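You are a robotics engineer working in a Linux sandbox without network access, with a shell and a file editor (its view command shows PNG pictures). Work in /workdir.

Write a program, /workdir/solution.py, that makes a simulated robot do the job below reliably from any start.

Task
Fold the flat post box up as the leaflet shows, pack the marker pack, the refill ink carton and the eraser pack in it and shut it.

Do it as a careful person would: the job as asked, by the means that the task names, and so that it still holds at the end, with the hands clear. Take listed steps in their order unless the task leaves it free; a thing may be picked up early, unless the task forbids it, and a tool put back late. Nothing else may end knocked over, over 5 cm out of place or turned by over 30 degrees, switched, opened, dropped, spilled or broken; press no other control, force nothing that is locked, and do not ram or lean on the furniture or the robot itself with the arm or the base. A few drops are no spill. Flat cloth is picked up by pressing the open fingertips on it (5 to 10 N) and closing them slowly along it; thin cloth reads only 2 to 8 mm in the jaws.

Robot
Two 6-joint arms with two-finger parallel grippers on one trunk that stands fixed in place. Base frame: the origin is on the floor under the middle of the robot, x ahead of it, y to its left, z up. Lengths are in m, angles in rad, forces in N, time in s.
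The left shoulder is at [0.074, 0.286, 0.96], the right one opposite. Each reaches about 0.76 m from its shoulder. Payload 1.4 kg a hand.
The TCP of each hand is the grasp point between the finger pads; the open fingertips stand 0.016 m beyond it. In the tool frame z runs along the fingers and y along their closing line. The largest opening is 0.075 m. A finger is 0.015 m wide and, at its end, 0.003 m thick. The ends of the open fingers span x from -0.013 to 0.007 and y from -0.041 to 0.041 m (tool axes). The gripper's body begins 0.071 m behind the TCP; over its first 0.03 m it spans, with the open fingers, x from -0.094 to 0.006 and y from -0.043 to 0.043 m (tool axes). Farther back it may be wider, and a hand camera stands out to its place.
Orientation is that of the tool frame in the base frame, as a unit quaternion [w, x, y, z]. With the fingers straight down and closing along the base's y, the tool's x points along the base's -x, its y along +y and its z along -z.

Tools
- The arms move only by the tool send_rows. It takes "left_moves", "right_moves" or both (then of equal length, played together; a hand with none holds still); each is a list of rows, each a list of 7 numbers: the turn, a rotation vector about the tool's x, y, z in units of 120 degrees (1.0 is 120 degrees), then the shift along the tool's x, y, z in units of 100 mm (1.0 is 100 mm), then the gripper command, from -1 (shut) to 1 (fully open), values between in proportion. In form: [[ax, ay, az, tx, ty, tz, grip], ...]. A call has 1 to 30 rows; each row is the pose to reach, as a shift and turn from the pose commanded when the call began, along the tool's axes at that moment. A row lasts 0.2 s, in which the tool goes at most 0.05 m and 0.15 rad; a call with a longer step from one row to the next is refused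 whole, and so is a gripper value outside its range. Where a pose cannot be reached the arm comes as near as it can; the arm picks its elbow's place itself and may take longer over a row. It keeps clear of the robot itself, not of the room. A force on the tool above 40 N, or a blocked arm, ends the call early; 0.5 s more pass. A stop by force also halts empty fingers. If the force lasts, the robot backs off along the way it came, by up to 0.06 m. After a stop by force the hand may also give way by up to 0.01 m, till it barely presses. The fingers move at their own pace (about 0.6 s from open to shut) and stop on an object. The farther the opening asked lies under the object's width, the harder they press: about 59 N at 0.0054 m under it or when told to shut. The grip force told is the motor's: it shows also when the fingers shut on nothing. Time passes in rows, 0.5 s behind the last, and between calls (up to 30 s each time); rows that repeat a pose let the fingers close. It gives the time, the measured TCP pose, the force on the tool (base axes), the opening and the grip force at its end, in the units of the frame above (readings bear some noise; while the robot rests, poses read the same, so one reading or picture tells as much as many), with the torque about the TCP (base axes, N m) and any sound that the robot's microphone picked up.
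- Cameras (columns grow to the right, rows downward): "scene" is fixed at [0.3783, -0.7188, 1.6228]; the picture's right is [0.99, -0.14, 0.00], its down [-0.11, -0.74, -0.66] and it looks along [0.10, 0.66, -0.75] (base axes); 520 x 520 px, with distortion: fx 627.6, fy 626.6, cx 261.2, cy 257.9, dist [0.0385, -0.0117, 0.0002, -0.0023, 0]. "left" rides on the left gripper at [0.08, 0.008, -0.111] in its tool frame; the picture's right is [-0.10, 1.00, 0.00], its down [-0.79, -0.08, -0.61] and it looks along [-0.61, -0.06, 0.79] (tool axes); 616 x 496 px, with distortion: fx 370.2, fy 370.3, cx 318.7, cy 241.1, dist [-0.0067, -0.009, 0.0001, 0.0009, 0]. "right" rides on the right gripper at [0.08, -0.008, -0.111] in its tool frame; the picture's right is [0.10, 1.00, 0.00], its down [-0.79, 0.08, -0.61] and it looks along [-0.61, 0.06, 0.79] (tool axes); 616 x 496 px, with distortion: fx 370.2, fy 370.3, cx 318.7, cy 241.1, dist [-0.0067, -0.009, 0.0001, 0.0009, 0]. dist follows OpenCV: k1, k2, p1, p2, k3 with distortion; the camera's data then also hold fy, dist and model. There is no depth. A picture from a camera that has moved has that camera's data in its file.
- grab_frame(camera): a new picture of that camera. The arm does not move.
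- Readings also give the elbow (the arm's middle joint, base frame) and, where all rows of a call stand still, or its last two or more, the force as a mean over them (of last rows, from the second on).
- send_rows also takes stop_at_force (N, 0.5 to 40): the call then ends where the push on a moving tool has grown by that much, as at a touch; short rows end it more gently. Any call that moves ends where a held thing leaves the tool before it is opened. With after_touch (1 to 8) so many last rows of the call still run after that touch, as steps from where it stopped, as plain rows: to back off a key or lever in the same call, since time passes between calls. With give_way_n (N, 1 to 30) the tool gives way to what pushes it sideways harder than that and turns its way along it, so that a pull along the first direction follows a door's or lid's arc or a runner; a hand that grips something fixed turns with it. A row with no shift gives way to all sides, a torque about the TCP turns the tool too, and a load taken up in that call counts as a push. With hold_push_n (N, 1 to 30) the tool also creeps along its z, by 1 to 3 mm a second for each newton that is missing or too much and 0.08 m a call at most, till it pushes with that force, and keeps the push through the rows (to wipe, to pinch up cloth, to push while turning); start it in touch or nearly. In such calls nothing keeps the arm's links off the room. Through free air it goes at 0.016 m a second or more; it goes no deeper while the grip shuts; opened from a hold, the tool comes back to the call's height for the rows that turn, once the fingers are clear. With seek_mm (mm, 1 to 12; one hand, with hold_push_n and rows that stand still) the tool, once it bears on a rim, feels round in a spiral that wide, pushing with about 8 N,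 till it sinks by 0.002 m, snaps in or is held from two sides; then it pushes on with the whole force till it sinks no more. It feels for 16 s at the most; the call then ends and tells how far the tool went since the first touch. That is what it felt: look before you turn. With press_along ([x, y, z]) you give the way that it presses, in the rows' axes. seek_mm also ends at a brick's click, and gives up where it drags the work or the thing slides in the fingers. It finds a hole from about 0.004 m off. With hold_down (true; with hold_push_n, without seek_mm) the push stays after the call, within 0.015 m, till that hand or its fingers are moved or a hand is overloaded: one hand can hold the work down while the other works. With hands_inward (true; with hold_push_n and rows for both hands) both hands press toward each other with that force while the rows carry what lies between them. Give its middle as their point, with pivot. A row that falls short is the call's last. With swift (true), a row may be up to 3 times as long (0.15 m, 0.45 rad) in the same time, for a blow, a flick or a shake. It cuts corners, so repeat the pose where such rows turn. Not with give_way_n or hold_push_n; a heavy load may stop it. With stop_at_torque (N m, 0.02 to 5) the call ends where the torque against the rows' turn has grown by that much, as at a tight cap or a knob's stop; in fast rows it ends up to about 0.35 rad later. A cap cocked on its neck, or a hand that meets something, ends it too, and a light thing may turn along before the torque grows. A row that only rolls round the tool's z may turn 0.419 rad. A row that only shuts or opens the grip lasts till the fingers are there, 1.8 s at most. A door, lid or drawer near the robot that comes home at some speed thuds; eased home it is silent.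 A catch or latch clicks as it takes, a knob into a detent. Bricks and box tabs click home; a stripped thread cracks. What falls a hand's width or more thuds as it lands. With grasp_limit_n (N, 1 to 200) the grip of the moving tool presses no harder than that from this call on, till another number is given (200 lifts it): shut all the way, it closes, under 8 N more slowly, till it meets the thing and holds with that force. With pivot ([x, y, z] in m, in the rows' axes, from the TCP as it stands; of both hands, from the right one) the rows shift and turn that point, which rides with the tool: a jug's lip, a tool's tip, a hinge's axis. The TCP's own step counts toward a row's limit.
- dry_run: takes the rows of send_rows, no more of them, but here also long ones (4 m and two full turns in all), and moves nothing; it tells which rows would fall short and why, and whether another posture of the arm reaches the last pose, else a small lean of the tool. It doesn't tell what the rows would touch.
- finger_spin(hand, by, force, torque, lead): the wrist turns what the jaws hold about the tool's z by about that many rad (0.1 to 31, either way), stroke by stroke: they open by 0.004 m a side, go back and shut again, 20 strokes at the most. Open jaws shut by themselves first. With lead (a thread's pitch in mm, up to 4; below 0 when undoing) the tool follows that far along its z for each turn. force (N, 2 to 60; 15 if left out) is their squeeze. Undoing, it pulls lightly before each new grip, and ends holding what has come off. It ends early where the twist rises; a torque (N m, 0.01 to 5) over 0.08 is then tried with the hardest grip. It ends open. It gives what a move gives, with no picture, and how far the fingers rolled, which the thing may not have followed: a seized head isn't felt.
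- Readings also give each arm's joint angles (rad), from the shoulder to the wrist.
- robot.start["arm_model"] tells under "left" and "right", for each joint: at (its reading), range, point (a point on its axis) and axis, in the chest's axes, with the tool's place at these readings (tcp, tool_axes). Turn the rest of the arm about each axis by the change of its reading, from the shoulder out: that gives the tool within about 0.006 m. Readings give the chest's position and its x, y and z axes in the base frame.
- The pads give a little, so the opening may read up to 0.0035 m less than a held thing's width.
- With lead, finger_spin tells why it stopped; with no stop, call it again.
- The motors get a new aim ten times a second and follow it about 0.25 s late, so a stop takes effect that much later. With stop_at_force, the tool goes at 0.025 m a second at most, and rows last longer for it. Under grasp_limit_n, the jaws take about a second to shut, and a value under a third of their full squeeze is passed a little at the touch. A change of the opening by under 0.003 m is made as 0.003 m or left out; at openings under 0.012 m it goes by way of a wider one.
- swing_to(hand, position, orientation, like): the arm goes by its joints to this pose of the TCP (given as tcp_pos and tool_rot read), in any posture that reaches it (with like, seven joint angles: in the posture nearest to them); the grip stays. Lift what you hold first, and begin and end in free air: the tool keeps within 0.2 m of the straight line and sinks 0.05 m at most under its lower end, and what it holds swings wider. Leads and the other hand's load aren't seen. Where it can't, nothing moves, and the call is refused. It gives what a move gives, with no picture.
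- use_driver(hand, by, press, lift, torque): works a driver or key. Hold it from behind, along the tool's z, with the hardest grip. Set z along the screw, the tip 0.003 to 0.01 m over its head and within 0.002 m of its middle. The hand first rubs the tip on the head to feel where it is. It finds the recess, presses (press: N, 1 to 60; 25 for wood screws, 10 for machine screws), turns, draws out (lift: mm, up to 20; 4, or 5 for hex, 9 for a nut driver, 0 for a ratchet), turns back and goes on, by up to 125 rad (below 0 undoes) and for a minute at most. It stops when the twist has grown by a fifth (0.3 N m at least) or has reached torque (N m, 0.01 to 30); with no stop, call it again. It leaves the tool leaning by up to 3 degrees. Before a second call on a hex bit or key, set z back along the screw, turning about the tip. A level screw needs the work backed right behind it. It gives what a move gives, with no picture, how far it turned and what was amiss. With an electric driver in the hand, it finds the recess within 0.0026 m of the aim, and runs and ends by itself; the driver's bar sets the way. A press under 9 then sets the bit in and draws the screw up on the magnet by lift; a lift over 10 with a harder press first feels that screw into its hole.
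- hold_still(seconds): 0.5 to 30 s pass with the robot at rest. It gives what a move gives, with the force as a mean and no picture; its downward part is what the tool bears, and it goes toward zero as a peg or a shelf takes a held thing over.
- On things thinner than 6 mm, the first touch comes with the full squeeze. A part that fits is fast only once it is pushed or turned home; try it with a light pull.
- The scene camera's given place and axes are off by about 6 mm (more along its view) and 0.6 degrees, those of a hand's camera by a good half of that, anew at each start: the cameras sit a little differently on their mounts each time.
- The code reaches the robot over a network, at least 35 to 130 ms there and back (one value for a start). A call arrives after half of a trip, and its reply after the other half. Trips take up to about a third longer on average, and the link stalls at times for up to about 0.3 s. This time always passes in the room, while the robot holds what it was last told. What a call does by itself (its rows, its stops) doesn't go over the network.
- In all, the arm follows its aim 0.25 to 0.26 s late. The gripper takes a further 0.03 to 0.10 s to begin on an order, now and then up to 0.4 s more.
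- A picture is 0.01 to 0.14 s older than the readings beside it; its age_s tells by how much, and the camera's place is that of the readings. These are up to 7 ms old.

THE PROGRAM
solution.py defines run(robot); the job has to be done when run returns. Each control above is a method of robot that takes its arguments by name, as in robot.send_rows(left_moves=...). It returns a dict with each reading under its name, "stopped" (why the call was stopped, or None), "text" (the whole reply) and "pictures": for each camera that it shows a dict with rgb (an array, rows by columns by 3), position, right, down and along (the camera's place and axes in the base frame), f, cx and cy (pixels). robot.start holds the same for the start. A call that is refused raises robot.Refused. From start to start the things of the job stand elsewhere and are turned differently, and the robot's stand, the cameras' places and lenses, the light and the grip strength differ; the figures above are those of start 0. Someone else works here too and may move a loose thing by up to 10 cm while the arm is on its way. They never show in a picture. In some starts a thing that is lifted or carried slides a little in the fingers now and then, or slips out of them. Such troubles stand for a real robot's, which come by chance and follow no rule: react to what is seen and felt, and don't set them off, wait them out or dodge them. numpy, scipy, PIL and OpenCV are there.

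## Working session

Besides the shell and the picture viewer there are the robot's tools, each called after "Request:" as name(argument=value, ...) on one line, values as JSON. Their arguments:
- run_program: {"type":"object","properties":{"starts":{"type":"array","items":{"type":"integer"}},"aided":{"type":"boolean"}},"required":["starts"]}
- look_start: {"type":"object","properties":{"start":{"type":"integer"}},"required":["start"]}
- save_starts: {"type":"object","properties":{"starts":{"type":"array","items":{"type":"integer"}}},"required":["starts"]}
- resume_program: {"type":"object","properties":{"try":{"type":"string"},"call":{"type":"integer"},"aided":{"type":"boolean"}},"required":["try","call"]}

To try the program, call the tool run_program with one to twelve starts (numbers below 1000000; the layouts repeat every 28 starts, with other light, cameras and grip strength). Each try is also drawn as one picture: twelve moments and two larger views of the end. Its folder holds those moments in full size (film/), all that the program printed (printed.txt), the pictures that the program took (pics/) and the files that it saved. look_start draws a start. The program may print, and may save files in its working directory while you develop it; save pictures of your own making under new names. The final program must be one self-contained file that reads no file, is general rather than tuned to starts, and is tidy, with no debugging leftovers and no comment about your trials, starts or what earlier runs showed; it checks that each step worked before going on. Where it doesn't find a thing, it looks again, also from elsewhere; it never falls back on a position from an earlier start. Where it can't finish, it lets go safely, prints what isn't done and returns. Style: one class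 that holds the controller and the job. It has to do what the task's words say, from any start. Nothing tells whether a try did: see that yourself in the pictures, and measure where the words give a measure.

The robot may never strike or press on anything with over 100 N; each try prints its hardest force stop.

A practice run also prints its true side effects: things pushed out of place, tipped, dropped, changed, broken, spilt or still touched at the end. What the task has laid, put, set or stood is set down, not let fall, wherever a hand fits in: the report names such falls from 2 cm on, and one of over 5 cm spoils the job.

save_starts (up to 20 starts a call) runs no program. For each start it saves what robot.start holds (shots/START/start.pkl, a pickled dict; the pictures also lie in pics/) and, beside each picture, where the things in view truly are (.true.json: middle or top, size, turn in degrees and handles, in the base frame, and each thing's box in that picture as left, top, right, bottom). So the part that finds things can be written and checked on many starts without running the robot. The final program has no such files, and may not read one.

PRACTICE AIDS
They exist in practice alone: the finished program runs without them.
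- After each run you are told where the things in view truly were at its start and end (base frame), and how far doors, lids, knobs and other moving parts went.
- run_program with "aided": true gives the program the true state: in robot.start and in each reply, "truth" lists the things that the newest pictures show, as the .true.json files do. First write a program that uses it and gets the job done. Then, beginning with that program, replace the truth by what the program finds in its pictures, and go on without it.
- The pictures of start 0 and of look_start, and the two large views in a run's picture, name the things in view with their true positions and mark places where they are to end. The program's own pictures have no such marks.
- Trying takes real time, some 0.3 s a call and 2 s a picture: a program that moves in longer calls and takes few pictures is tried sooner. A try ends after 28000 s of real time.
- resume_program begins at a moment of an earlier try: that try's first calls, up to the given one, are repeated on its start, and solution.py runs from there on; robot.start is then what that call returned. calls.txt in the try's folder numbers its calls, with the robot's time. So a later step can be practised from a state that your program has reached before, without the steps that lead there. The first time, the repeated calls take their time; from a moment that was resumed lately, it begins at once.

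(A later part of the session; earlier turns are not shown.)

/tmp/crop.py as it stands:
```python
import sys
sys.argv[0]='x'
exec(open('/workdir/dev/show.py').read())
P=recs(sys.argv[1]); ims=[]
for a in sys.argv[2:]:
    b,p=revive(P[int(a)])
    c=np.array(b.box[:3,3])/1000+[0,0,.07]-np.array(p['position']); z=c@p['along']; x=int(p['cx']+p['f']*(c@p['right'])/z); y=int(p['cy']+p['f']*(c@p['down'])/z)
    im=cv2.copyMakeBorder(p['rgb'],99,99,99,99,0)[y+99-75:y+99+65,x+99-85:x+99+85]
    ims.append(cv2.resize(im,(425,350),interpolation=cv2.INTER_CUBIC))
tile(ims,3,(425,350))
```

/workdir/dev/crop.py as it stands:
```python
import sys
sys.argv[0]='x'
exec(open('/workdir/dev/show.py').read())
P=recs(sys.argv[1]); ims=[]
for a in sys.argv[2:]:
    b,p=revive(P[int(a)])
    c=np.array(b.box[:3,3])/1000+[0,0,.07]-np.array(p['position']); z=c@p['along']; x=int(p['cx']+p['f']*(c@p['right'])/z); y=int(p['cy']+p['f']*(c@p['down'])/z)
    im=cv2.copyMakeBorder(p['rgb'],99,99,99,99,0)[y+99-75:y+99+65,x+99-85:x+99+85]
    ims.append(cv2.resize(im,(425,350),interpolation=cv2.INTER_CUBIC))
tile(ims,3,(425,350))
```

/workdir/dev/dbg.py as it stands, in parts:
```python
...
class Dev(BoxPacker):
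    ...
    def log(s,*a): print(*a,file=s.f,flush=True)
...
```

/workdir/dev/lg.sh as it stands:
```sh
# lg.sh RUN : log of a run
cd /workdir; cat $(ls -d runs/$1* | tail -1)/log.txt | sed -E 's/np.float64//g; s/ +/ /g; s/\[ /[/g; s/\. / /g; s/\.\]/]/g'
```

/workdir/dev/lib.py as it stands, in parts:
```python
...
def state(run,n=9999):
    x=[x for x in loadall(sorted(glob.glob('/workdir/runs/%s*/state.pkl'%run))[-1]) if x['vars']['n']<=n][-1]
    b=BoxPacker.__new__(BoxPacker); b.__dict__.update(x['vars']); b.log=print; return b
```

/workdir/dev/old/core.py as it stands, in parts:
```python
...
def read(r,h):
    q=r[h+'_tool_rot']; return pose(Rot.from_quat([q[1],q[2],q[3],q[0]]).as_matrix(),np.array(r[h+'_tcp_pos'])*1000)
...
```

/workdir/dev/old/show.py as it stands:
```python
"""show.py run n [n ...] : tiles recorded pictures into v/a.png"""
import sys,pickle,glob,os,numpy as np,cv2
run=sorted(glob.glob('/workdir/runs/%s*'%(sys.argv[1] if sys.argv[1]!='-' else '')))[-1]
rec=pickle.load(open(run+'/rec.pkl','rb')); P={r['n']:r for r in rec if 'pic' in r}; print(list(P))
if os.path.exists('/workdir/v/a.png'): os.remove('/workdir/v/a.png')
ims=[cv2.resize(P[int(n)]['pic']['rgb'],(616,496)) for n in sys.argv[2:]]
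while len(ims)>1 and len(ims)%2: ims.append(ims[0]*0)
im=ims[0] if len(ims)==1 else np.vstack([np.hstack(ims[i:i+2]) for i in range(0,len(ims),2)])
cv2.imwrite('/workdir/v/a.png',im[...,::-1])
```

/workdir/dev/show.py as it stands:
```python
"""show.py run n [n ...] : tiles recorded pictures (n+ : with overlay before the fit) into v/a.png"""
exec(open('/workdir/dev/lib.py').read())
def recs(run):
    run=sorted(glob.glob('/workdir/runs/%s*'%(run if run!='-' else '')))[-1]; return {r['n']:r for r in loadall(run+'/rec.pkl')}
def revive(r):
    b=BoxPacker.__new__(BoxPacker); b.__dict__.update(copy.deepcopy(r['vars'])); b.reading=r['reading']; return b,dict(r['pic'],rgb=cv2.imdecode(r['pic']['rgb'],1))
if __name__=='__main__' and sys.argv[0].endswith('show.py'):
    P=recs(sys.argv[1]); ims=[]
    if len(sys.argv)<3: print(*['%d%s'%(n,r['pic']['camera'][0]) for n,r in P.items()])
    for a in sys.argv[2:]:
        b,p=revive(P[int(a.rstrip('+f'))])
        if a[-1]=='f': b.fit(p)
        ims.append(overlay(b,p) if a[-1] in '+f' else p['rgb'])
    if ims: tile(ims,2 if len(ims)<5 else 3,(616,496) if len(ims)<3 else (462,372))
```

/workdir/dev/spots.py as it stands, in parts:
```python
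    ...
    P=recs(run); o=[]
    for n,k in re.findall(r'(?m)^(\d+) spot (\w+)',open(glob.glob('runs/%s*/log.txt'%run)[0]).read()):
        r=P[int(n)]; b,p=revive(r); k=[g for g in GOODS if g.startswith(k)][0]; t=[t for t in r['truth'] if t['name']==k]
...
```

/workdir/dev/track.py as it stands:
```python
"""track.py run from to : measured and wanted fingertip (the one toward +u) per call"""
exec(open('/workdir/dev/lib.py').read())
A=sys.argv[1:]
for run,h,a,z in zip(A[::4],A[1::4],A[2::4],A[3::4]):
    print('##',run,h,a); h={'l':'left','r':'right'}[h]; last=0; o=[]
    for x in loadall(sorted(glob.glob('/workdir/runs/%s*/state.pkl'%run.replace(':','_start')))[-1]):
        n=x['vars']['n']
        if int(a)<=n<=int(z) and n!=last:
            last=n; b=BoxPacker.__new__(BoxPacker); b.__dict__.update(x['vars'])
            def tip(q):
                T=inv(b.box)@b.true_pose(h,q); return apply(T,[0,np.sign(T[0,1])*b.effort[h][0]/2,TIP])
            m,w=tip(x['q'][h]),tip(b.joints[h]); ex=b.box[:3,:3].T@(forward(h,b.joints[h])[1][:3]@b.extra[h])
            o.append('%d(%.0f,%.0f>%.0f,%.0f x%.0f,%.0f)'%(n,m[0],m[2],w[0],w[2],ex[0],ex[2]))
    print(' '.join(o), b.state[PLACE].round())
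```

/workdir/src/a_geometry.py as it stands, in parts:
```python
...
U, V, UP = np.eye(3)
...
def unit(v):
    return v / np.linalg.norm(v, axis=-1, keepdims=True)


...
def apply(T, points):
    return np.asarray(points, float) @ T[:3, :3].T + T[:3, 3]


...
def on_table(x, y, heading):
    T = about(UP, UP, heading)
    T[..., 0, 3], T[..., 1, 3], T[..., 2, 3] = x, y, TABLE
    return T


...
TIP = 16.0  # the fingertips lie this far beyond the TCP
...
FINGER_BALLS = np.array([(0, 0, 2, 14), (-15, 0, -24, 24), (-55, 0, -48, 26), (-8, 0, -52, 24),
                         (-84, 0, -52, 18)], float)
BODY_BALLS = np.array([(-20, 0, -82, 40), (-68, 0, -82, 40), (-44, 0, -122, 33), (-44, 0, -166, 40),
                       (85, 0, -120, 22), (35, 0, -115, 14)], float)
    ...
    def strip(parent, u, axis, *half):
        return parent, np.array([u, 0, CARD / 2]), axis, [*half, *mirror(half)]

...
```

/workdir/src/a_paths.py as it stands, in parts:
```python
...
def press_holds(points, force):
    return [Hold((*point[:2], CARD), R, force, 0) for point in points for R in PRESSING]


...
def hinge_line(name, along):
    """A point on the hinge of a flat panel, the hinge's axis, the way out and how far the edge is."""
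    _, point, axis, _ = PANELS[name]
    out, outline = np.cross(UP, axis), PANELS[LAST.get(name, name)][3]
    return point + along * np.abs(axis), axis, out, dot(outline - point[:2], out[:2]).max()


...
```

```bash
cd /workdir && for s in 0 21 5; do python dev/lg.py 095:$s | cut -c1-600 | sed -E 's/[0-9]+ spot [a-z]+ [lr] \[[^]]*\] //g; s/ (lfe|rfe|lbe|rbe)=(8[0-9]|9[01])\b//g' | head -40; done
```

```text
### 095_start0 <7 s 0.86 [-1 -17 1] >
left side l @19 |push 6N |rock 4N ls=6 |prise l [-4 70 52] w44/2N ls=78 |bend 4N lfe=-73 ls=160 lbe=-73 <47 l 0.71 [7 -8 0] lfe=-15?(-35) lbe=-15?(-35)> c
right side r @63 |push 5N lfe=-34 ls=87 lbe=-35 |rock 5N rs=6 |prise r [-3 -83 55] w44/2N rs=85 |bend 5N rfe=-32 rs=148 rbe=-32 <93 r 0.65 [7 -7 -1] rbe=-4(-13)>
right front ear r @103 c
left back ear l @126
right back ear l @141 c
left front ear r @164
front r @179 |push 5N rs=85 |rock 4N |prise r [-95 17 89] w44/2N inner=12 top=38 front=33 <188 r 0.79 [7 -4 -1] inner=6?(0)>
front r <196 r 0.64 [6 -6 -1] top=9?(15) rs=83(90)> @197 |bend 59N inner=-4 top=11 front=87 rs=90 c <216 l 0.61 [3 -4 -1](78)> <220 l 0.68 [5 -5 -0] front=47(38)>
inner r <227 r 0.53 [-4 -14 -0] top=10?(16)> @228 |over r [-68 -27 70] w66/0N inner=11 top=49 front=91 lfe=94 rfe=95 rs=84 rbe=78 |roll r [-56 -26 34] w33/1N inner=35 top=97 front=88 ls=90 rs=90 |squeeze r [-59 -28 19] w9/59N inner=109 top=70 front=90 rs=88 |seat l [-40 67 34] w6/0N r [-59 -28 17] w14/0N top=70 # 266 heard: click, click |seat l [-50 56 53] w6/0N r [-61 -26 16] w14/1N inner=97 top=82 c
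back l @286 |push l w45/6N |rock l w44/4N |prise l w44/1N back=24 lid=38 flap=4
back l @299 c
left wing l @323 # 325 (left hand): the held thing left the tool |bend l w73/0N back=0 lid=2 lw=78 flap=56 |press l w17/1N lw=172
right wing l @339 |bend l w74/0N lid=4 lw=94 rw=80 |press l w22/24N lid=0 rw=154 <352 l 0.78 [4 -5 0] lid=12(5)>
right wing l @355 |bend l w74/0N lid=4 rw=84 |press l w20/0N lid=0 rw=172 c
marker pack r @385 |lower r [23 8 9] w41/9N 398 REFIND in [26 0 12] -1 0
refill ink carton r @408 |lower r [-24 47 11] w25/13N 421 REFIND in [-22 35 14] -1 0 in [27 0 12] -1 0
eraser pack r @431 |lower r [-23 -35 16] w35/12N 444 REFIND in [-20 35 14] 0 0 in [-15 -47 11] -2 0 in [32 1 12] 3 0 c
lid l @463 |half l [23 0 73] w0/45N r [-62 -6 53] w7/0N back=90 lid=56 <478 r 0.75 [6 -10 -0](90)> |tuck r [-24 -3 56] w56/2N back=86 lid=84 lw=93 flap=108 |home r [-59 -7 48] w65/0N back=88 lid=96 flap=84 505 REFIND <511 r 0.60 [3 -6 0] back=75(88) lid=108(96) flap=67(84)> 511 spot marker r FAILED in [34 3 12] 2 0 511 spot refill r FAILED in [-19 35 14] -1 0 511 spot eraser r FAILED in [-11 -47 11] 1 0
The box is folded, packed and shut.

### 095_start21
left side l @19 |push 7N |rock 5N ls=6 |prise l [-33 81 49] w44/2N ls=83 |bend 4N lfe=-75 ls=160 lbe=-75 <48 l 0.71 [1 3 0] lbe=-1(-36)> c
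right side l @68 |push 4N lfe=-36 ls=89 lbe=-36 |rock 4N rs=6 |prise l [-1 -85 52] w44/1N rs=75 |bend 1N rfe=-48 rs=153 rbe=-48 <95 l 0.83 [-1 2 1] rbe=-15?(-29)>
right back ear l @105
left back ear l @114 c
left front ear l @139
right front ear l @148 c
front l @174 |push 4N rs=86 ls=91 |rock 4N front=2 |prise l [-91 -16 88] w44/2N inner=8 top=10 front=51 c
front r @201 |bend 57N inner=2 top=3 front=90 rs=90 ls=87 c
inner l @235 |over l [-49 -19 64] w66/0N inner=6 top=17 front=68 rs=85 ls=85 |roll l [-67 -24 37] w32/1N top=19 |squeeze l [-71 -22 41] w4/58N inner=-4 top=17 front=78 rs=80 261 REFIND <267 s 0.67 [0 -3 -0] front=43?(51) top=31?(16) inner=45?(4) rs=86(80)>
inner l @279 |over l [-49 -13 66] w66/0N inner=16 top=59 front=93 rfe=109 rs=82 lfe=110 |roll l [-49 -14 38] w32/1N inner=28 top=97 front=89 rs=90 ls=90 |squeeze l [-58 -13 22] w9/45N inner=111 top=69 |seat r [-51 62 51] w6/0N l [-58 -13 23] w12/0N inner=106 top=71 # 310 heard: click, click |seat r [-49 62 49] w5/0N l [-58 -13 23] w12/0N inner=94 top=85 c
back l @332 |push l w45/7N |rock l w45/5N |prise l w44/1N back=19 lid=43 flap=4
back l @345 c
left wing l @371 |bend l w74/1N back=0 lw=82 lid=0 flap=57 |press l w17/1N lw=172 c
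right wing l @402 |bend l w73/0N lw=96 rw=74 lid=2 |press l w21/15N rw=168 lid=1 <414 l 0.65 [-4 -6 0] back=-2?(4) lid=16?(6) rw=98(91)>
marker pack l @422 |lower l [19 2 5] w41/15N 439 REFIND in [23 4 12] 0 0
refill ink carton l @450 |lower l [-20 39 15] w25/10N 465 REFIND in [24 4 12] -1 0 in [-19 37 14] -1 0
eraser pack l @476 |lower l [-24 -33 7] w33/14N 489 REFIND in [-19 -38 11] -1 0 in [30 6 12] 2 0 in [-18 37 14] 0 0 c
lid l @508 |half l [31 3 75] w0/44N r [-52 -43 51] w8/0N inner=92 top=88 back=90 lid=54 <523 r 0.60 [1 -3 0] lid=55(49)> |tuck r [-18 16 56] w55/2N back=87 lw=94 rw=88 lid=86 flap=101 |home r [-50 15 49] w66/0N lid=96 flap=84 551 REFIND <555 s 0.69 [0 13 1] back=102(88)> <557 l 0.69 [-2 2 0] lid=71(96)>
The box is folded, packed and shut.

### 095_start5
left side l @19 |push 7N |rock 4N ls=6 |prise l [-9 74 49] w44/2N ls=81 |bend 3N lfe=-64 ls=158 lbe=-64 <47 l 0.80 [-9 -1 1] lfe=-15?(-34) lbe=-15?(-34)>
right side r @57 |push 4N lfe=-34 ls=87 lbe=-34 |rock 2N |prise r [-27 -79 78] w44/0N
right side r @75 |push 3N ls=82 |rock 2N |prise r [-58 -78 80] w44/0N rs=-0 c
right side r @99 |push 5N ls=87 |rock 5N rs=6 |prise r [-17 -112 29] w44/4N rs=23 # 108 (right hand): the arm was blocked |bend 0N rs=8 <111 r 0.77 [-5 -3 -0] rs=0(8)> c
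right side l @130 |push 4N |rock 4N rs=15 |prise l [-8 -66 45] w44/3N rs=82 |bend 3N rfe=-17 rs=142 rbe=-17 <156 l 0.85 [-11 -2 1] rbe=-15?(-3)>
right back ear l @165
left back ear l @180 c
left front ear l @205
right front ear l @214
front l @229 |push 4N rs=82 ls=90 |rock 4N front=3 |prise l [-70 -18 85] w44/0N front=59 top=7 inner=5 tilt=2
front l @241 |bend 60N front=72 top=12 inner=13 tilt=0 <258 s 0.78 [-11 -2 0] top=15?(8)> 258 REFIND c c
inner l @286 |over l [-59 10 70] w66/0N front=91 top=52 inner=21 rfe=102 lfe=102 ls=84 |roll l [-62 9 38] w32/0N front=88 top=98 inner=32 rs=90 ls=90 |squeeze l [-68 9 23] w8/60N front=90 top=70 inner=110 rs=88 |seat r [-50 -74 34] w6/0N l [-67 8 22] w12/5N inner=105 |seat r [-51 -76 34] w6/0N l [-68 8 22] w12/4N inner=105 |seat r [-52 -75 34] w6/0N l [-67 10 22] w13/1N inner=103 |seat r [-50 -75 34] w6/0N l [-69 10 22] w13/0N inner=107 # 354 heard: click, click |seat r [-63 -70 53] w6/0N l [-70 7 22] w14/1N top=81 inner=98 c
back l @374 |push l w45/6N |rock l w44/4N flap=3 |prise l w44/0N back=25 lid=35
back l @387 c
right wing l <411 l 0.80 [-11 -4 -0] flap=50(56)> @412 |bend l w74/1N back=0 rw=84 lid=3 flap=56 |press l w20/0N rw=172 lid=0
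left wing l @428 |bend l w73/1N rw=93 lw=74 |press l w17/0N lw=172 c
marker pack l @455 |lower l [19 9 13] w41/11N 468 REFIND in [22 1 12] -2 0
refill ink carton l @479 |lower l [-16 48 10] w25/14N 492 REFIND in [25 0 12] -5 0 in [-17 43 14] -3 0 c
eraser pack r @510 |lower r [-21 -29 11] w33/15N 523 REFIND in [32 1 12] 0 0 in [-19 -44 11] -1 0 in [-14 43 14] -3 0
lid l <534 l 0.61 [-11 -6 1](91)> @535 |half l [29 13 76] w0/46N r [-52 -25 49] w8/0N top=82 inner=97 back=90 lid=53 <550 r 0.65 [-10 -7 0](90)> |tuck r [-23 28 57] w55/2N back=87 lid=86 lw=93 flap=99 |home r [-57 27 49] w66/0N lid=96 flap=84 580 REFIND
The box is folded, packed and shut.
```

```bash
cd /workdir && sh dev/lg.sh 095_start3 2>/dev/null | awk '/^741 spot refill/,/^851/' | cut -c1-220 | head -50; python dev/show.py 095_start3 | tr ' ' '\n' | awk '$1+0>744 && $1+0<905' | tr '\n' ' '; python dev/track.py 095:3 l 755 772 095:3 r 750 795 095:3 l 808 822 095:3 r 818 845 095:5 r 548 580
```

```text
741 spot refill r [-1 6 -2] in [-17 36 14] 1 0
carry to [453 -29 111] right 16 0 
743 look r 0.64 [-1 4 1] top=84(78)
748 look r 0.66 [-1 8 -1] top=84(76) inner=96(103)
way lid left [-0.6 -0 -0.8] [-55.5 40 ] [0.7 -0 -0.7]
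750 look r 0.48 [-1 9 -1] top=84(76) inner=96(103)
754 look l 0.52 [-3 8 0] top=84(76) inner=96(103)
755 == shut
763 half l [41.9 1.1 76.2] F [5 4 4] w0/39N r [-42 42.1 50.8] F [-2 0 14] w7/0N [449 -34 112] top=76 inner=103 back=90 lbe=90 rbe=90 lid=46 flap=56
765 slid l [42.2 2.2 78.3] F [6 4 2] w0/38N r [-43 42.2 50.1] F [-2 -6 15] w7/0N [449 -34 112] lid=44
768 look r 0.00 FAILED [-47 48 -3] top=84(76) inner=96(103) back=85(64) lid=57(21) flap=54?(48)
771 touch r [46.1 21.1 114.9] F [-1 8 0] w55/0N [494 -76 113] back=62 lbe=87 rbe=88 lid=19 flap=48
773 catch r [43.9 25.7 100.9] F [1 0 2] w55/0N [494 -76 113] lid=21
776 fence l [167.1 20.9 10.9] F [4 -2 20] w75/0N r [43.8 25.8 100.1] F [0 1 1] w55/0N [494 -75 114] back=49 lid=23
787 tuck r [72.5 38.4 58.3] F [1 0 -1] w55/0N [492 -80 111] back=46 lid=21 flap=43
789 hop r [7.2 16.9 95 ] F [-1 1 -4] w66/0N [492 -80 111] 
793 home r [1.2 47.2 24.6] F [0 1 -2] w66/0N [492 -80 111] 
795 REFIND
799 look s 0.73 [-3 11 0] back=51 lid=40 flap=53?
801 look r 0.74 [-1 8 0] top=84(76) inner=96(103) back=49(48) lid=19(21) flap=45(43)
way lid left [-0.6 -0 -0.8] [-55.5 0 ] [0.6 -0.3 -0.7]
803 look r 0.68 [-1 6 0] top=84(76) inner=96(103)
807 look l 0.74 [-0 6 1] top=84(76) inner=96(103)
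808 == shut
815 half l [42.2 0.1 76.8] F [5 5 4] w0/44N r [-45.4 -7.6 52.6] F [-3 -2 14] w6/0N [493 -81 110] back=90 rbe=90 lid=46
817 slid l [40.7 0.5 78.3] F [8 3 1] w0/43N r [-46.5 -7.7 52.2] F [-2 -2 16] w6/0N [493 -81 110] 
820 look r 0.65 [1 3 0] top=84(76) inner=96(103) back=84(90) lid=53(46) flap=43(44)
823 touch r [-11.3 -5.1 131.5] F [-1 4 2] w55/0N [493 -82 110] flap=61
825 catch r [-21.7 -5.7 106.6] F [0 0 4] w55/0N [493 -82 110] lid=58 flap=73
828 fence l [108.6 -1.3 10.3] F [3 -2 20] w75/0N r [-21.7 -5.5 106.1] F [0 -1 3] w55/0N [493 -82 110] 
839 tuck r [-8.8 -1.3 57.7] F [-4 2 0] w55/2N [492 -83 109] back=86 lid=82 flap=112
841 hop r [-45 -8 97.3] F [-1 -1 -2] w66/0N [501 -90 106] lid=66 flap=64
843 home r [-48.5 -6.8 54.6] F [0 3 14] w66/0N [501 -90 106] lid=90 flap=15
845 REFIND
849 look s 0.71 [-1 9 0] back=67 lid=30 flap=17
851 look r 0.71 [-1 7 0] top=84(76) inner=96(103) back=54(52) lid=51(53) flap=32(26)
748r 750r 754l 763s 765s 768r 771s 773s 776s 787s 789s 793s 799s 801r 803r 807l 815s 817s 820r 823s 825s 828s 839s 841s 843s 849s 851r 853r 858r 860r 867s 869l 872r 879s 881l 884r 888l 892l 894l 898r 902l ## 095:3 l 755
755(261,92>261,89 x0,0) 757(81,91>85,83 x0,0) 758(41,87>46,82 x0,0) 759(41,87>46,82 x5,-5) 760(42,86>46,82 x9,-10) 761(33,76>36,77 x10,-10) 764(33,78>26,87 x0,0) 766(33,78>26,87 x0,0) 767(33,82>26,87 x0,0) 768(33,82>26,87 x0,0) 769(32,82>26,87 x0,0) 770(33,79>26,87 x0,0) 772(33,79>26,87 x0,0) [446. -26. 112.]
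## 095:3 r 750
750(-54,124>-54,124 x0,0) 751(-53,124>-53,124 x0,0) 752(-52,55>-53,56 x0,0) 753(-51,55>-53,56 x0,0) 754(-51,55>-52,56 x0,0) 755(-51,55>-52,56 x0,0) 757(-49,54>-52,56 x0,0) 758(-48,54>-52,56 x0,0) 759(-48,54>-52,56 x0,0) 760(-48,54>-52,56 x0,0) 761(-48,54>-52,56 x0,0) 764(-49,53>-52,56 x0,0) 766(-92,106>-92,106 x0,0) 767(4,177>8,178 x0,0) 768(4,177>4,177 x0,0) 769(5,177>8,178 x0,0) 770(8,123>6,130 x0,0) 772(5,109>3,122 x0,0) 774(5,109>3,122 x0,0) 775(5,109>3,122 x0,0) 777(16,85>2,99 x0,0) 778(16,85>2,99 x0,16) 779(16,93>2,99 x0,25) 780(37,96>13,86 x0,25) 781(37,91>13,86 x0,18) 782(43,84>17,80 x0,18) 783(43,79>13,75 x0,18) 784(32,66>8,69 x0,17) 785(32,66>8,69 x0,22) 786(32,67>8,69 x0,25) 788(-27,95>-28,95 x0,0) 790(-31,22>-28,53 x0,0) 791(-32,24>-28,53 x-0,20) 792(-32,24>-28,53 x0,20) 795(-29,123>-28,123 x-1,21) [446. -26. 112.]
## 095:3 l 808
808(151,138>151,140 x0,0) 809(56,85>68,71 x0,0) 810(38,88>46,82 x0,0) 811(38,87>46,82 x8,-6) 812(41,87>46,82 x15,-11) 813(37,77>36,77 x15,-11) 816(35,78>26,87 x0,0) 818(34,78>26,87 x0,0) 819(34,78>26,87 x0,0) 820(39,78>31,87 x0,0) 821(39,78>31,87 x0,0) 822(39,78>31,87 x0,0) [494. -79. 110.]
## 095:3 r 818
818(-88,106>-91,106 x0,0) 819(8,179>8,178 x0,0) 820(14,179>14,179 x0,0) 821(7,177>8,178 x0,0) 822(13,140>12,144 x0,0) 824(2,115>3,122 x0,0) 826(2,115>3,122 x0,0) 827(2,114>3,122 x0,0) 829(6,89>2,99 x0,0) 830(6,89>2,99 x0,10) 831(6,92>2,99 x0,20) 832(20,88>13,86 x0,20) 833(24,87>17,80 x0,20) 834(24,81>17,80 x0,12) 835(20,75>13,75 x0,12) 836(15,64>8,69 x-0,12) 837(15,65>8,69 x-0,17) 838(15,65>8,69 x-0,21) 840(-25,98>-28,95 x0,0) 842(-28,54>-28,53 x0,0) 845(-29,123>-28,123 x0,0) [494. -79. 110.]
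## 095:5 r 548
548(-90,104>-89,106 x0,0) 549(7,180>8,178 x0,0) 550(11,180>11,180 x0,0) 551(7,179>8,178 x0,0) 552(8,131>9,134 x0,0) 554(-1,114>3,122 x0,0) 556(-1,114>3,122 x0,0) 557(-1,113>3,122 x0,0) 559(2,92>2,99 x0,0) 560(2,94>2,99 x-0,8) 561(1,94>2,99 x-0,13) 562(16,92>13,86 x-0,14) 563(16,91>13,86 x-0,9) 564(16,90>13,86 x-0,5) 565(19,85>17,79 x-0,5) 566(19,84>17,79 x-0,-0) 567(19,83>17,79 x-0,-4) 568(15,74>13,75 x-0,-4) 569(11,63>8,69 x-0,-3) 570(11,63>8,69 x-0,3) 571(9,65>8,69 x-0,9) 573(-30,93>-28,95 x0,0) 575(-33,49>-28,53 x0,0) 576(-33,49>-28,53 x0,4) 577(-33,49>-28,53 x0,8) 580(-31,124>-28,123 x-1,8) [375.  48. 454.]
```

```bash
cd /workdir && for r in 081_start1 082_start1 083_start7 084_start7 085_start7 086_start7 087_start7 088_start4 089_start8 090_start8 095_start0 095_start21 095_start5; do echo "# $r"; (grep -E '^[0-9]+ tuck ' runs/$r/log.txt | tail -1; grep -E '^[0-9]+ (hop|home|press|out|open) r' runs/$r/log.txt | tail -2) | sed -E 's/ +/ /g; s/\.[0-9]?//g; s/ F \[[^]]*\]//; s/\[ /[/g' | tr '\n' '|' | cut -c1-260; echo; done
```

```text
# 081_start1
633 tuck r [-20 3 51] w0/42N [412 16 100] flap=101 lid=44|639 home r [-32 15 20] w0/43N [410 12 98] |

# 082_start1
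645 tuck r [-21 19 54] w61/0N [419 16 104] flap=87 lid=93|651 home r [-24 30 47] w0/41N [419 16 104] flap=84 lid=96|

# 083_start7
737 tuck r [36 25 61] w69/0N [417 141 108] lid=85 flap=33|741 home r [-14 9 53] w0/42N [417 141 108] lbe=96 lid=87 flap=13|

# 084_start7
963 tuck l [71 16 57] w69/0N [428 253 -121] back=13 lid=64|742 home r [-30 53 54 ] w0/45N [426 154 103] back=87 lid=91 flap=-12|

# 085_start7
737 tuck l [-20 -14 64] w64/1N [433 276 -121] lid=77 flap=107|

# 086_start7
742 tuck r [-4 7 57] w75/3N [411 149 105] back=86 lid=81 flap=104|744 hop r [-21 3 79 ] w74/0N [423 119 109] back=89 lid=67 flap=72|746 home r [-27 5 56] w74/0N [423 119 109] back=90 lid=85 flap=35|

# 087_start7
740 tuck l [-19 -10 66] w67/2N [430 275 -120] lid=77|

# 088_start4
675 tuck r [-17 19 56] w68/2N [437 -9 111] lid=81 flap=109|677 hop r [-65 11 96] w67/0N [441 -13 113] lid=78 flap=93|681 home r [-69 15 48] w67/0N [441 -13 113] back=88 lid=96 flap=84|

# 089_start8
761 tuck r [-8 20 59] w68/1N [412 118 104] lid=78|763 hop r [-53 12 99] w64/0N [418 113 106] back=88 lid=63 flap=64|767 home r [-58 16 63] w67/0N [427 123 106] back=87 lid=85 flap=51|

# 090_start8
760 tuck r [-18 3 59] w55/2N [412 119 104] lid=82|762 hop r [-53 -2 94] w66/0N [417 107 106] lid=77 flap=93|766 home r [-55 0 61] w66/0N [428 118 106] lid=85|

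# 095_start0
497 tuck r [-24 -3 56] w56/2N [458 -1 111] back=86 lid=84 lw=93 flap=108|499 hop r [-57 -9 97] w65/0N [465 -14 112] lid=77 flap=93|503 home r [-59 -7 48] w65/0N [465 -14 112] back=88 lid=96 flap=84|

# 095_start21
543 tuck r [-18 16 56] w55/2N [375 161 99] back=87 lw=94 rw=88 lid=86 flap=101|545 hop r [-47 11 95] w66/0N [380 145 104] lid=83 flap=93|549 home r [-50 15 49] w66/0N [380 145 103] lid=96 flap=84|

# 095_start5
572 tuck r [-23 28 57] w55/2N [384 53 93] back=87 lid=86 lw=93 flap=99|574 hop r [-54 23 93] w66/0N [387 41 96] lid=81 flap=93|578 home r [-57 27 49] w66/0N [387 41 96] lid=96 flap=84|
```

```bash
cd /workdir && python dev/crop.py 095_start3 828 839 841 843 849 879
```

```text
(no output)
```

View /workdir/v/a.png

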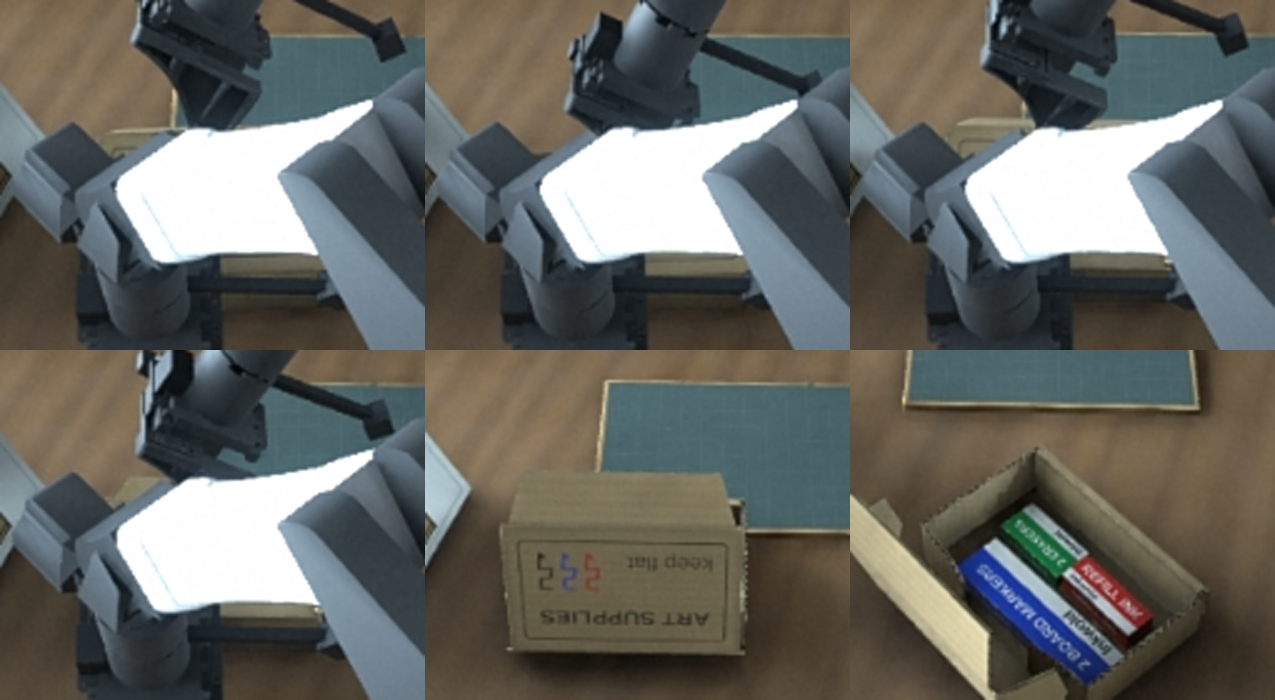

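```bash
cd /workdir && python dev/track.py 095:3 r 268 286 095:3 l 379 392 095:3 l 416 430 095:21 l 236 250 095:21 l 280 296 095:0 r 229 246 095:5 l 287 304 | cut -c1-520; grep -hE -B3 '== inner' runs/095_start{3,21,0,5}/log.txt | grep -E '^way' | cut -c1-100 | uniq; grep -hE '^[0-9]+ over' runs/095_start{3,21,0,5}/log.txt | sed -E 's/ +/ /g' | cut -c1-75
```

```text
## 095:3 r 268
268(-153,69>-152,68 x0,0) 269(-139,67>-130,68 x0,0) 270(-90,95>-80,89 x0,0) 271(-31,81>-29,83 x0,0) 272(-31,81>-29,83 x2,2) 273(-31,81>-29,83 x4,4) 274(-31,79>-25,72 x4,4) 275(-31,78>-25,72 x9,-4) 276(-29,78>-25,72 x15,-10) 278(-41,69>-27,56 x0,0) 279(-42,68>-27,56 x-0,-13) 280(-50,60>-27,56 x-0,-25) 281(-57,57>-30,44 x-0,-25) 282(-57,57>-30,44 x-0,-25) 283(-57,57>-30,44 x-0,-25) 284(-63,57>-34,37 x-0,-25) 285(-63,57>-34,37 x-0,-25) 286(-63,56>-34,37 x-0,-25) [349. 212. 138.]
## 095:3 l 379
379(-128,83>-128,83 x0,0) 380(-107,83>-106,83 x0,0) 381(-77,90>-72,89 x0,0) 382(-32,76>-29,83 x0,0) 383(-15,81>-29,83 x3,7) 384(-17,81>-29,83 x-11,12) 385(-20,66>-25,72 x-11,12) 386(-20,67>-25,72 x-16,18) 387(-20,67>-25,72 x-20,24) 389(-19,40>-27,57 x0,0) 390(-15,43>-27,57 x0,18) 391(-11,48>-27,57 x-0,25) 392(-24,47>-30,44 x-1,25) [350. 211. 173.]
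## 095:3 l 416
416(-125,85>-125,84 x0,0) 417(-105,84>-103,84 x0,0) 418(-77,90>-73,89 x0,0) 419(-20,76>-29,83 x0,0) 420(-21,79>-29,83 x-9,8) 421(-26,82>-29,83 x-17,13) 422(-34,74>-25,72 x-18,13) 423(-33,72>-25,72 x-9,10) 424(-32,71>-25,72 x-1,8) 426(-31,57>-27,57 x0,0) 427(-24,42>-30,44 x0,0) 428(-32,35>-34,37 x0,0) 430(-47,33>-58,20 x0,0) [352. 213. 173.]
## 095:21 l 236
236(-147,73>-146,73 x0,0) 237(-127,74>-124,73 x0,0) 238(-88,91>-83,89 x0,0) 239(-44,86>-41,91 x0,0) 240(-43,87>-41,91 x3,4) 241(-42,90>-41,91 x6,7) 242(-34,85>-29,83 x6,7) 243(-32,84>-29,83 x10,4) 244(-18,85>-29,83 x13,2) 245(-3,65>-25,72 x13,2) 246(-13,62>-25,72 x-7,13) 247(-16,66>-25,72 x-18,25) 249(-18,41>-27,57 x0,0) 250(-12,44>-27,57 x-0,17) [351. 184. 187.]
## 095:21 l 280
280(-137,79>-137,78 x0,0) 281(-117,79>-115,78 x0,0) 282(-79,91>-73,89 x0,0) 283(-35,78>-29,83 x0,0) 284(-24,81>-29,83 x6,4) 285(-22,81>-29,83 x0,7) 286(-19,69>-25,72 x0,7) 287(-19,68>-25,72 x-6,11) 288(-18,67>-25,72 x-12,16) 290(-18,53>-27,57 x0,0) 291(-19,53>-27,57 x0,5) 292(-18,53>-27,57 x0,10) 293(-21,45>-30,44 x-0,10) 294(-36,39>-34,37 x-1,10) 296(-61,23>-58,21 x0,0) [352. 181. 188.]
## 095:0 r 229
229(-146,72>-144,74 x0,0) 230(-123,73>-122,74 x0,0) 231(-86,91>-78,89 x0,0) 232(-34,79>-29,83 x0,0) 233(-33,80>-29,83 x4,3) 234(-33,80>-29,83 x8,6) 235(-27,74>-25,72 x8,6) 236(-25,70>-25,72 x11,4) 238(-23,48>-27,57 x0,0) 239(-24,49>-27,57 x-0,8) 240(-28,48>-27,57 x-0,17) 241(-30,48>-30,44 x0,17) 242(-30,47>-30,44 x0,13) 243(-32,46>-34,37 x1,13) 244(-29,35>-34,37 x1,4) 246(-49,19>-58,21 x0,0) [421.  37.  32.]
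## 095:5 l 287
287(-158,62>-157,62 x0,0) 288(-142,60>-135,62 x0,0) 289(-86,91>-76,89 x0,0) 290(-40,82>-29,83 x0,0) 291(-37,82>-29,83 x10,0) 292(-34,80>-29,83 x18,0) 293(-14,74>-25,72 x18,0) 294(-15,72>-25,72 x8,0) 295(-17,72>-25,72 x-2,2) 297(-17,50>-27,57 x0,0) 298(-20,48>-27,57 x0,8) 299(-21,51>-27,57 x-0,16) 300(-26,48>-30,44 x1,16) 301(-27,46>-30,44 x1,12) 302(-36,40>-34,37 x1,13) 303(-37,38>-34,37 x1,9) [423. 112. 336.]
way inner right [ 0.  -0.6 -0.8] [ 8 30] [-0.4  0.3 -0.9]
way inner left [ 0.   0.6 -0.8] [8 0] [-0.3 -0.4 -0.9]
way inner right [ 0.4 -0.6 -0.6] [8 0] [-0.5  0.4 -0.8]
way inner left [ 0.   0.6 -0.8] [8 0] [-0.3 -0.4 -0.9]
way inner right [ 0.   0.6 -0.8] [28 30] [ 0. -0. -1.]
way inner left [ 0.  -0.6 -0.8] [8 0] [ 0.1  0.6 -0.8]
277 over r [-56.8 15.3 78.4] F [-8 4 14] w65/0N [353. 208. 138.] front=91 t
311 over r [-52.6 -5.2 82. ] F [-9 -3 12] w65/0N [353. 207. 138.] front=91 
345 over r [-56.9 7.6 78.6] F [-10 13 17] w65/0N [353. 206. 138.] front=91 
388 over l [-48.2 -23.8 66.7] F [-1 0 -1] w66/0N [354. 205. 173.] front=62 
425 over l [-59. -23.2 72.1] F [-4 0 6] w66/0N [357. 207. 173.] front=92 to
461 over l [-53.9 -26.6 59.1] F [ 1 0 -4] w66/0N [350. 207. 175.] front=53 
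502 over l [-56.1 -25.6 58.4] F [ 1 1 -2] w66/0N [354. 137. 174.] front=53 
542 over r [-46.1 12.5 53.8] F [-1 2 4] w36/1N [356. -14. 150.] front=91 to
248 over l [-49.3 -19.9 64.2] F [-1 0 -4] w66/0N [ 351. 184. -173.] inner=6
289 over l [-49.1 -13.7 66.3] F [-8 0 2] w66/0N [ 353. 187. -173.] inner=16
237 over r [-68.5 -27. 70.3] F [-7 0 4] w66/0N [425. 52. 32.] inner=11 top=
296 over l [-59.4 10.8 70.8] F [-1 -1 2] w66/0N [434. 113. -25.] front=91 t
```

```bash
cd /workdir && python - <<'E'
exec(open('/workdir/dev/lib.py').read())
def sweep(h):
    B=np.vstack([FINGER_BALLS,BODY_BALLS]); c=(B[:,:3]-TIP*UP)@h.R.T+h.point
    return (np.hypot(c[:,0]+58,c[:,2]-50)-B[:,3])
for r,n in (('080_start8',370),('080_start8',480),('080_start7',400),('080_start7',430),('080_start1',312),('080_start4',410),('095_start3',275),('095_start3',420),('095_start3',540),('095_start21',285),('095_start0',235),('095_start5',292)):
    b=state(r,n); print(r,n,b.hold.point,b.hold.R[:,2],b.hold.R[:,0],sweep(b.hold).round())
H=press_holds(list(product((8, 28), (0,))), 20)
for t in (45,50,55,58): print(t,[sum(sweep(h).min()>t for h in H if h.point[0]==u) for u in (8,28)])
E
```

```text
080_start8 370 (8, 30, 2.8) [-0.4  0.3 -0.9] [ 0.5  0.9 -0. ] [ 66.  53.  41.  68.  37.  65.  43.  93. 125. 160. 141.]
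080_start8 480 (8, -30, 2.8) [-0.2 -0.6 -0.8] [-0.6  0.7 -0.4] [ 64.  59.  89.  60. 119.  63.  98. 109. 129.  24.  66.]
080_start7 400 (15, -92, 25) [-0.6  0.  -0.8] [ 0.8 -0.  -0.6] [ 69.  65.  67.  91.  79.  96.  86. 135. 172. 205. 177.]
080_start7 430 (8, 0, 2.8) [-0.6 -0.1 -0.8] [ 0.3  0.9 -0.4] [ 69.  63.  67.  81.  74.  85.  80. 125. 158. 151. 146.]
080_start1 312 (8, 0, 2.8) [-0.6 -0.1 -0.8] [ 0.3  0.9 -0.4] [ 69.  63.  67.  81.  74.  85.  80. 125. 158. 151. 146.]
080_start4 410 (8, 0, 2.8) [ 0.1  0.6 -0.8] [-0.9 -0.3 -0.4] [ 60.  50.  83.  40. 118.  39.  85.  83.  97.  18.  32.]
095_start3 275 (8, 30, 2.8) [-0.4  0.3 -0.9] [ 0.5  0.9 -0. ] [ 66.  53.  41.  68.  37.  65.  43.  93. 125. 160. 141.]
095_start3 420 (8, 0, 2.8) [-0.3 -0.4 -0.9] [-0.9  0.5 -0. ] [ 64.  66. 104.  67. 138.  74. 114. 123. 146.  53.  81.]
095_start3 540 (8, 0, 2.8) [-0.5  0.4 -0.8] [-0.2 -0.9 -0.4] [ 67.  64.  83.  75. 102.  80.  96. 125. 153.  91. 111.]
095_start21 285 (8, 0, 2.8) [-0.3 -0.4 -0.9] [-0.9  0.5 -0. ] [ 64.  66. 104.  67. 138.  74. 114. 123. 146.  53.  81.]
095_start0 235 (28, 30, 2.8) [ 0. -0. -1.] [-0.9  0.5 -0. ] [ 78.  75. 109.  71. 142.  75. 114. 121. 143.  68.  87.]
095_start5 292 (8, 0, 2.8) [ 0.1  0.6 -0.8] [-0.9 -0.3 -0.4] [ 60.  50.  83.  40. 118.  39.  85.  83.  97.  18.  32.]
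45 [np.int64(22), np.int64(39)]
50 [np.int64(20), np.int64(35)]
55 [np.int64(11), np.int64(30)]
58 [np.int64(9), np.int64(28)]
```

```bash
cd /workdir && cat > dev/prises.py <<'E'
exec(open('/workdir/dev/lib.py').read())
for f in sorted(sum([glob.glob('runs/%s*/log.txt'%r) for r in sys.argv[1:]],[])):
    L=[re.sub(r' +',' ',l.strip()) for l in open(f)]
    for i,l in enumerate(L):
        if '==' in l: name=l.split('== ')[1]
        if re.match(r'\d+ push ',l):
            ms=[re.match(r'(\d+) (\w+) (\w) \[(.*?)\] F \[(.*?)\] w(\d+)/(-?\d+)N \[(.*?)\](.*)',x) for x in [l]+[x for x in L[i+1:i+4] if re.match(r'\d+ (rock|prise) ',x)]]
            B=on_table(*map(float,ms[0][8].split())); _,_,out,_=hinge_line(name,0); p=apply(B,[float(v) for v in ms[0][4].split()])[:2]-(60,300*(1 if ms[0][3]=='l' else -1))
            print(f[5:-8].replace('_start',':'),ms[0][1],name[:5],'out%+.1f r%.0f'%(-(B[:3,:3]@out)[:2]@unit(p),np.hypot(*p)),'z%s'%ms[0][4].split()[2],' '.join('%s/%s'%(m[7],m[5].split()[2]) for m in ms[:2]),'=>',re.sub(r' \w[fb]e=\S+','',ms[-1][9]),'z'+ms[-1][4].split()[2])
E
python dev/prises.py 095; python dev/prises.py 077 080 | grep -E 'out\+(0.[5-9]|1)' | cut -c1-70 | awk 'NR%2'
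```

```text
095:0 22 left  out+0.6 r391 z6.5 6/10 4/4 =>  ls=78 z52.5
095:0 66 right out+0.7 r449 z7.3 5/11 5/6 =>  rs=85 z55.7
095:0 182 front out+0.6 r447 z4.8 5/10 4/6 =>  inner=12 top=38 front=33 z89.7
095:0 289 back out-0.1 r400 z5.8 6/7 4/6 =>  back=24 lid=38 flap=4 z153.2
095:21 22 left  out-0.1 r351 z5.4 7/8 5/5 =>  ls=83 z49.5
095:21 71 right out-1.0 r416 z4.3 4/4 4/10 =>  rs=75 z52.9
095:21 177 front out-1.0 r412 z3.8 4/6 4/6 =>  inner=8 top=10 front=51 z88.
095:21 335 back out-0.1 r344 z5.2 7/7 5/7 =>  back=19 lid=43 flap=4 z156.1
095:3 22 right out+0.1 r406 z5.4 7/10 5/7 =>  rs=86 z50.8
095:3 68 left  out+1.0 r308 z4.7 3/6 0/2 =>  z12.8
095:3 86 left  out+1.0 r315 z4.3 3/3 4/0 =>  ls=89 z61.4
095:3 230 front out+0.4 r417 z4.1 7/9 5/4 =>  front=52 top=9 inner=8 ls=92 rs=85 z87.6
095:3 587 back out+0.4 r317 z4.8 6/9 4/8 =>  back=28 lid=30 flap=4 z155.3
095:5 22 left  out-0.2 r387 z6.7 7/8 4/8 =>  ls=81 z49.6
095:5 60 right out+0.9 r454 z6. 4/9 2/5 =>  z78.
095:5 78 right out+1.0 r470 z6.2 3/8 2/7 =>  rs=-0 z80.1
095:5 102 right out+0.6 r471 z6.7 5/11 5/9 =>  rs=23 z29.2
095:5 133 right out-0.9 r415 z4.2 4/4 4/4 =>  rs=82 z45.1
095:5 232 front out-0.8 r388 z4.8 4/7 4/8 =>  front=59 top=7 inner=5 tilt=2 z85.4
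095:5 377 back out-0.4 r409 z5.2 6/5 4/5 =>  back=25 lid=35 z154.1
077:1 22 left  out+1.0 r359 z31.6 0/3 0/-5 =>  z96.
077:1 75 left  out+1.0 r357 z29.8 0/1 0/-6 =>  z93.3
077:1 129 left  out+1.0 r304 z6.8 4/1 0/-6 =>  ls=45 z90.3
077:1 571 back out+0.9 r388 z29. 0/3 0/-1 =>  z173.8
077:1 595 back out+0.9 r388 z27.4 0/1 0/-2 =>  z175.4
077:1 619 back out+0.9 r388 z28.3 0/2 0/-2 =>  z173.8
077:2 22 right out+0.5 r448 z4.6 5/10 1/-4 =>  rs=84 z54.2
077:4 31 left  out+0.9 r381 z26.6 0/1 0/-3 =>  z116.6
077:4 78 left  out+0.9 r381 z25.4 0/1 0/-3 =>  z116.3
077:4 132 left  out+0.8 r338 z7.1 4/1 0/-3 =>  z104.6
077:4 188 left  out+0.9 r342 z7.7 4/1 0/-3 =>  z113.2
080:1 95 right out+0.6 r479 z5.7 5/12 4/8 =>  rs=26 z30.6
080:1 388 back out+1.0 r400 z3.3 4/10 3/7 =>  lid=16 z158.5
080:4 58 left  out+0.6 r452 z-0.3 4/9 3/6 =>  z81.4
080:4 131 left  out+0.8 r303 z1.6 4/-1 4/-4 =>  ls=37 z90.2
080:8 322 front out+0.5 r470 z4.4 5/12 5/7 =>  front=58 top=6 inner=5 
```

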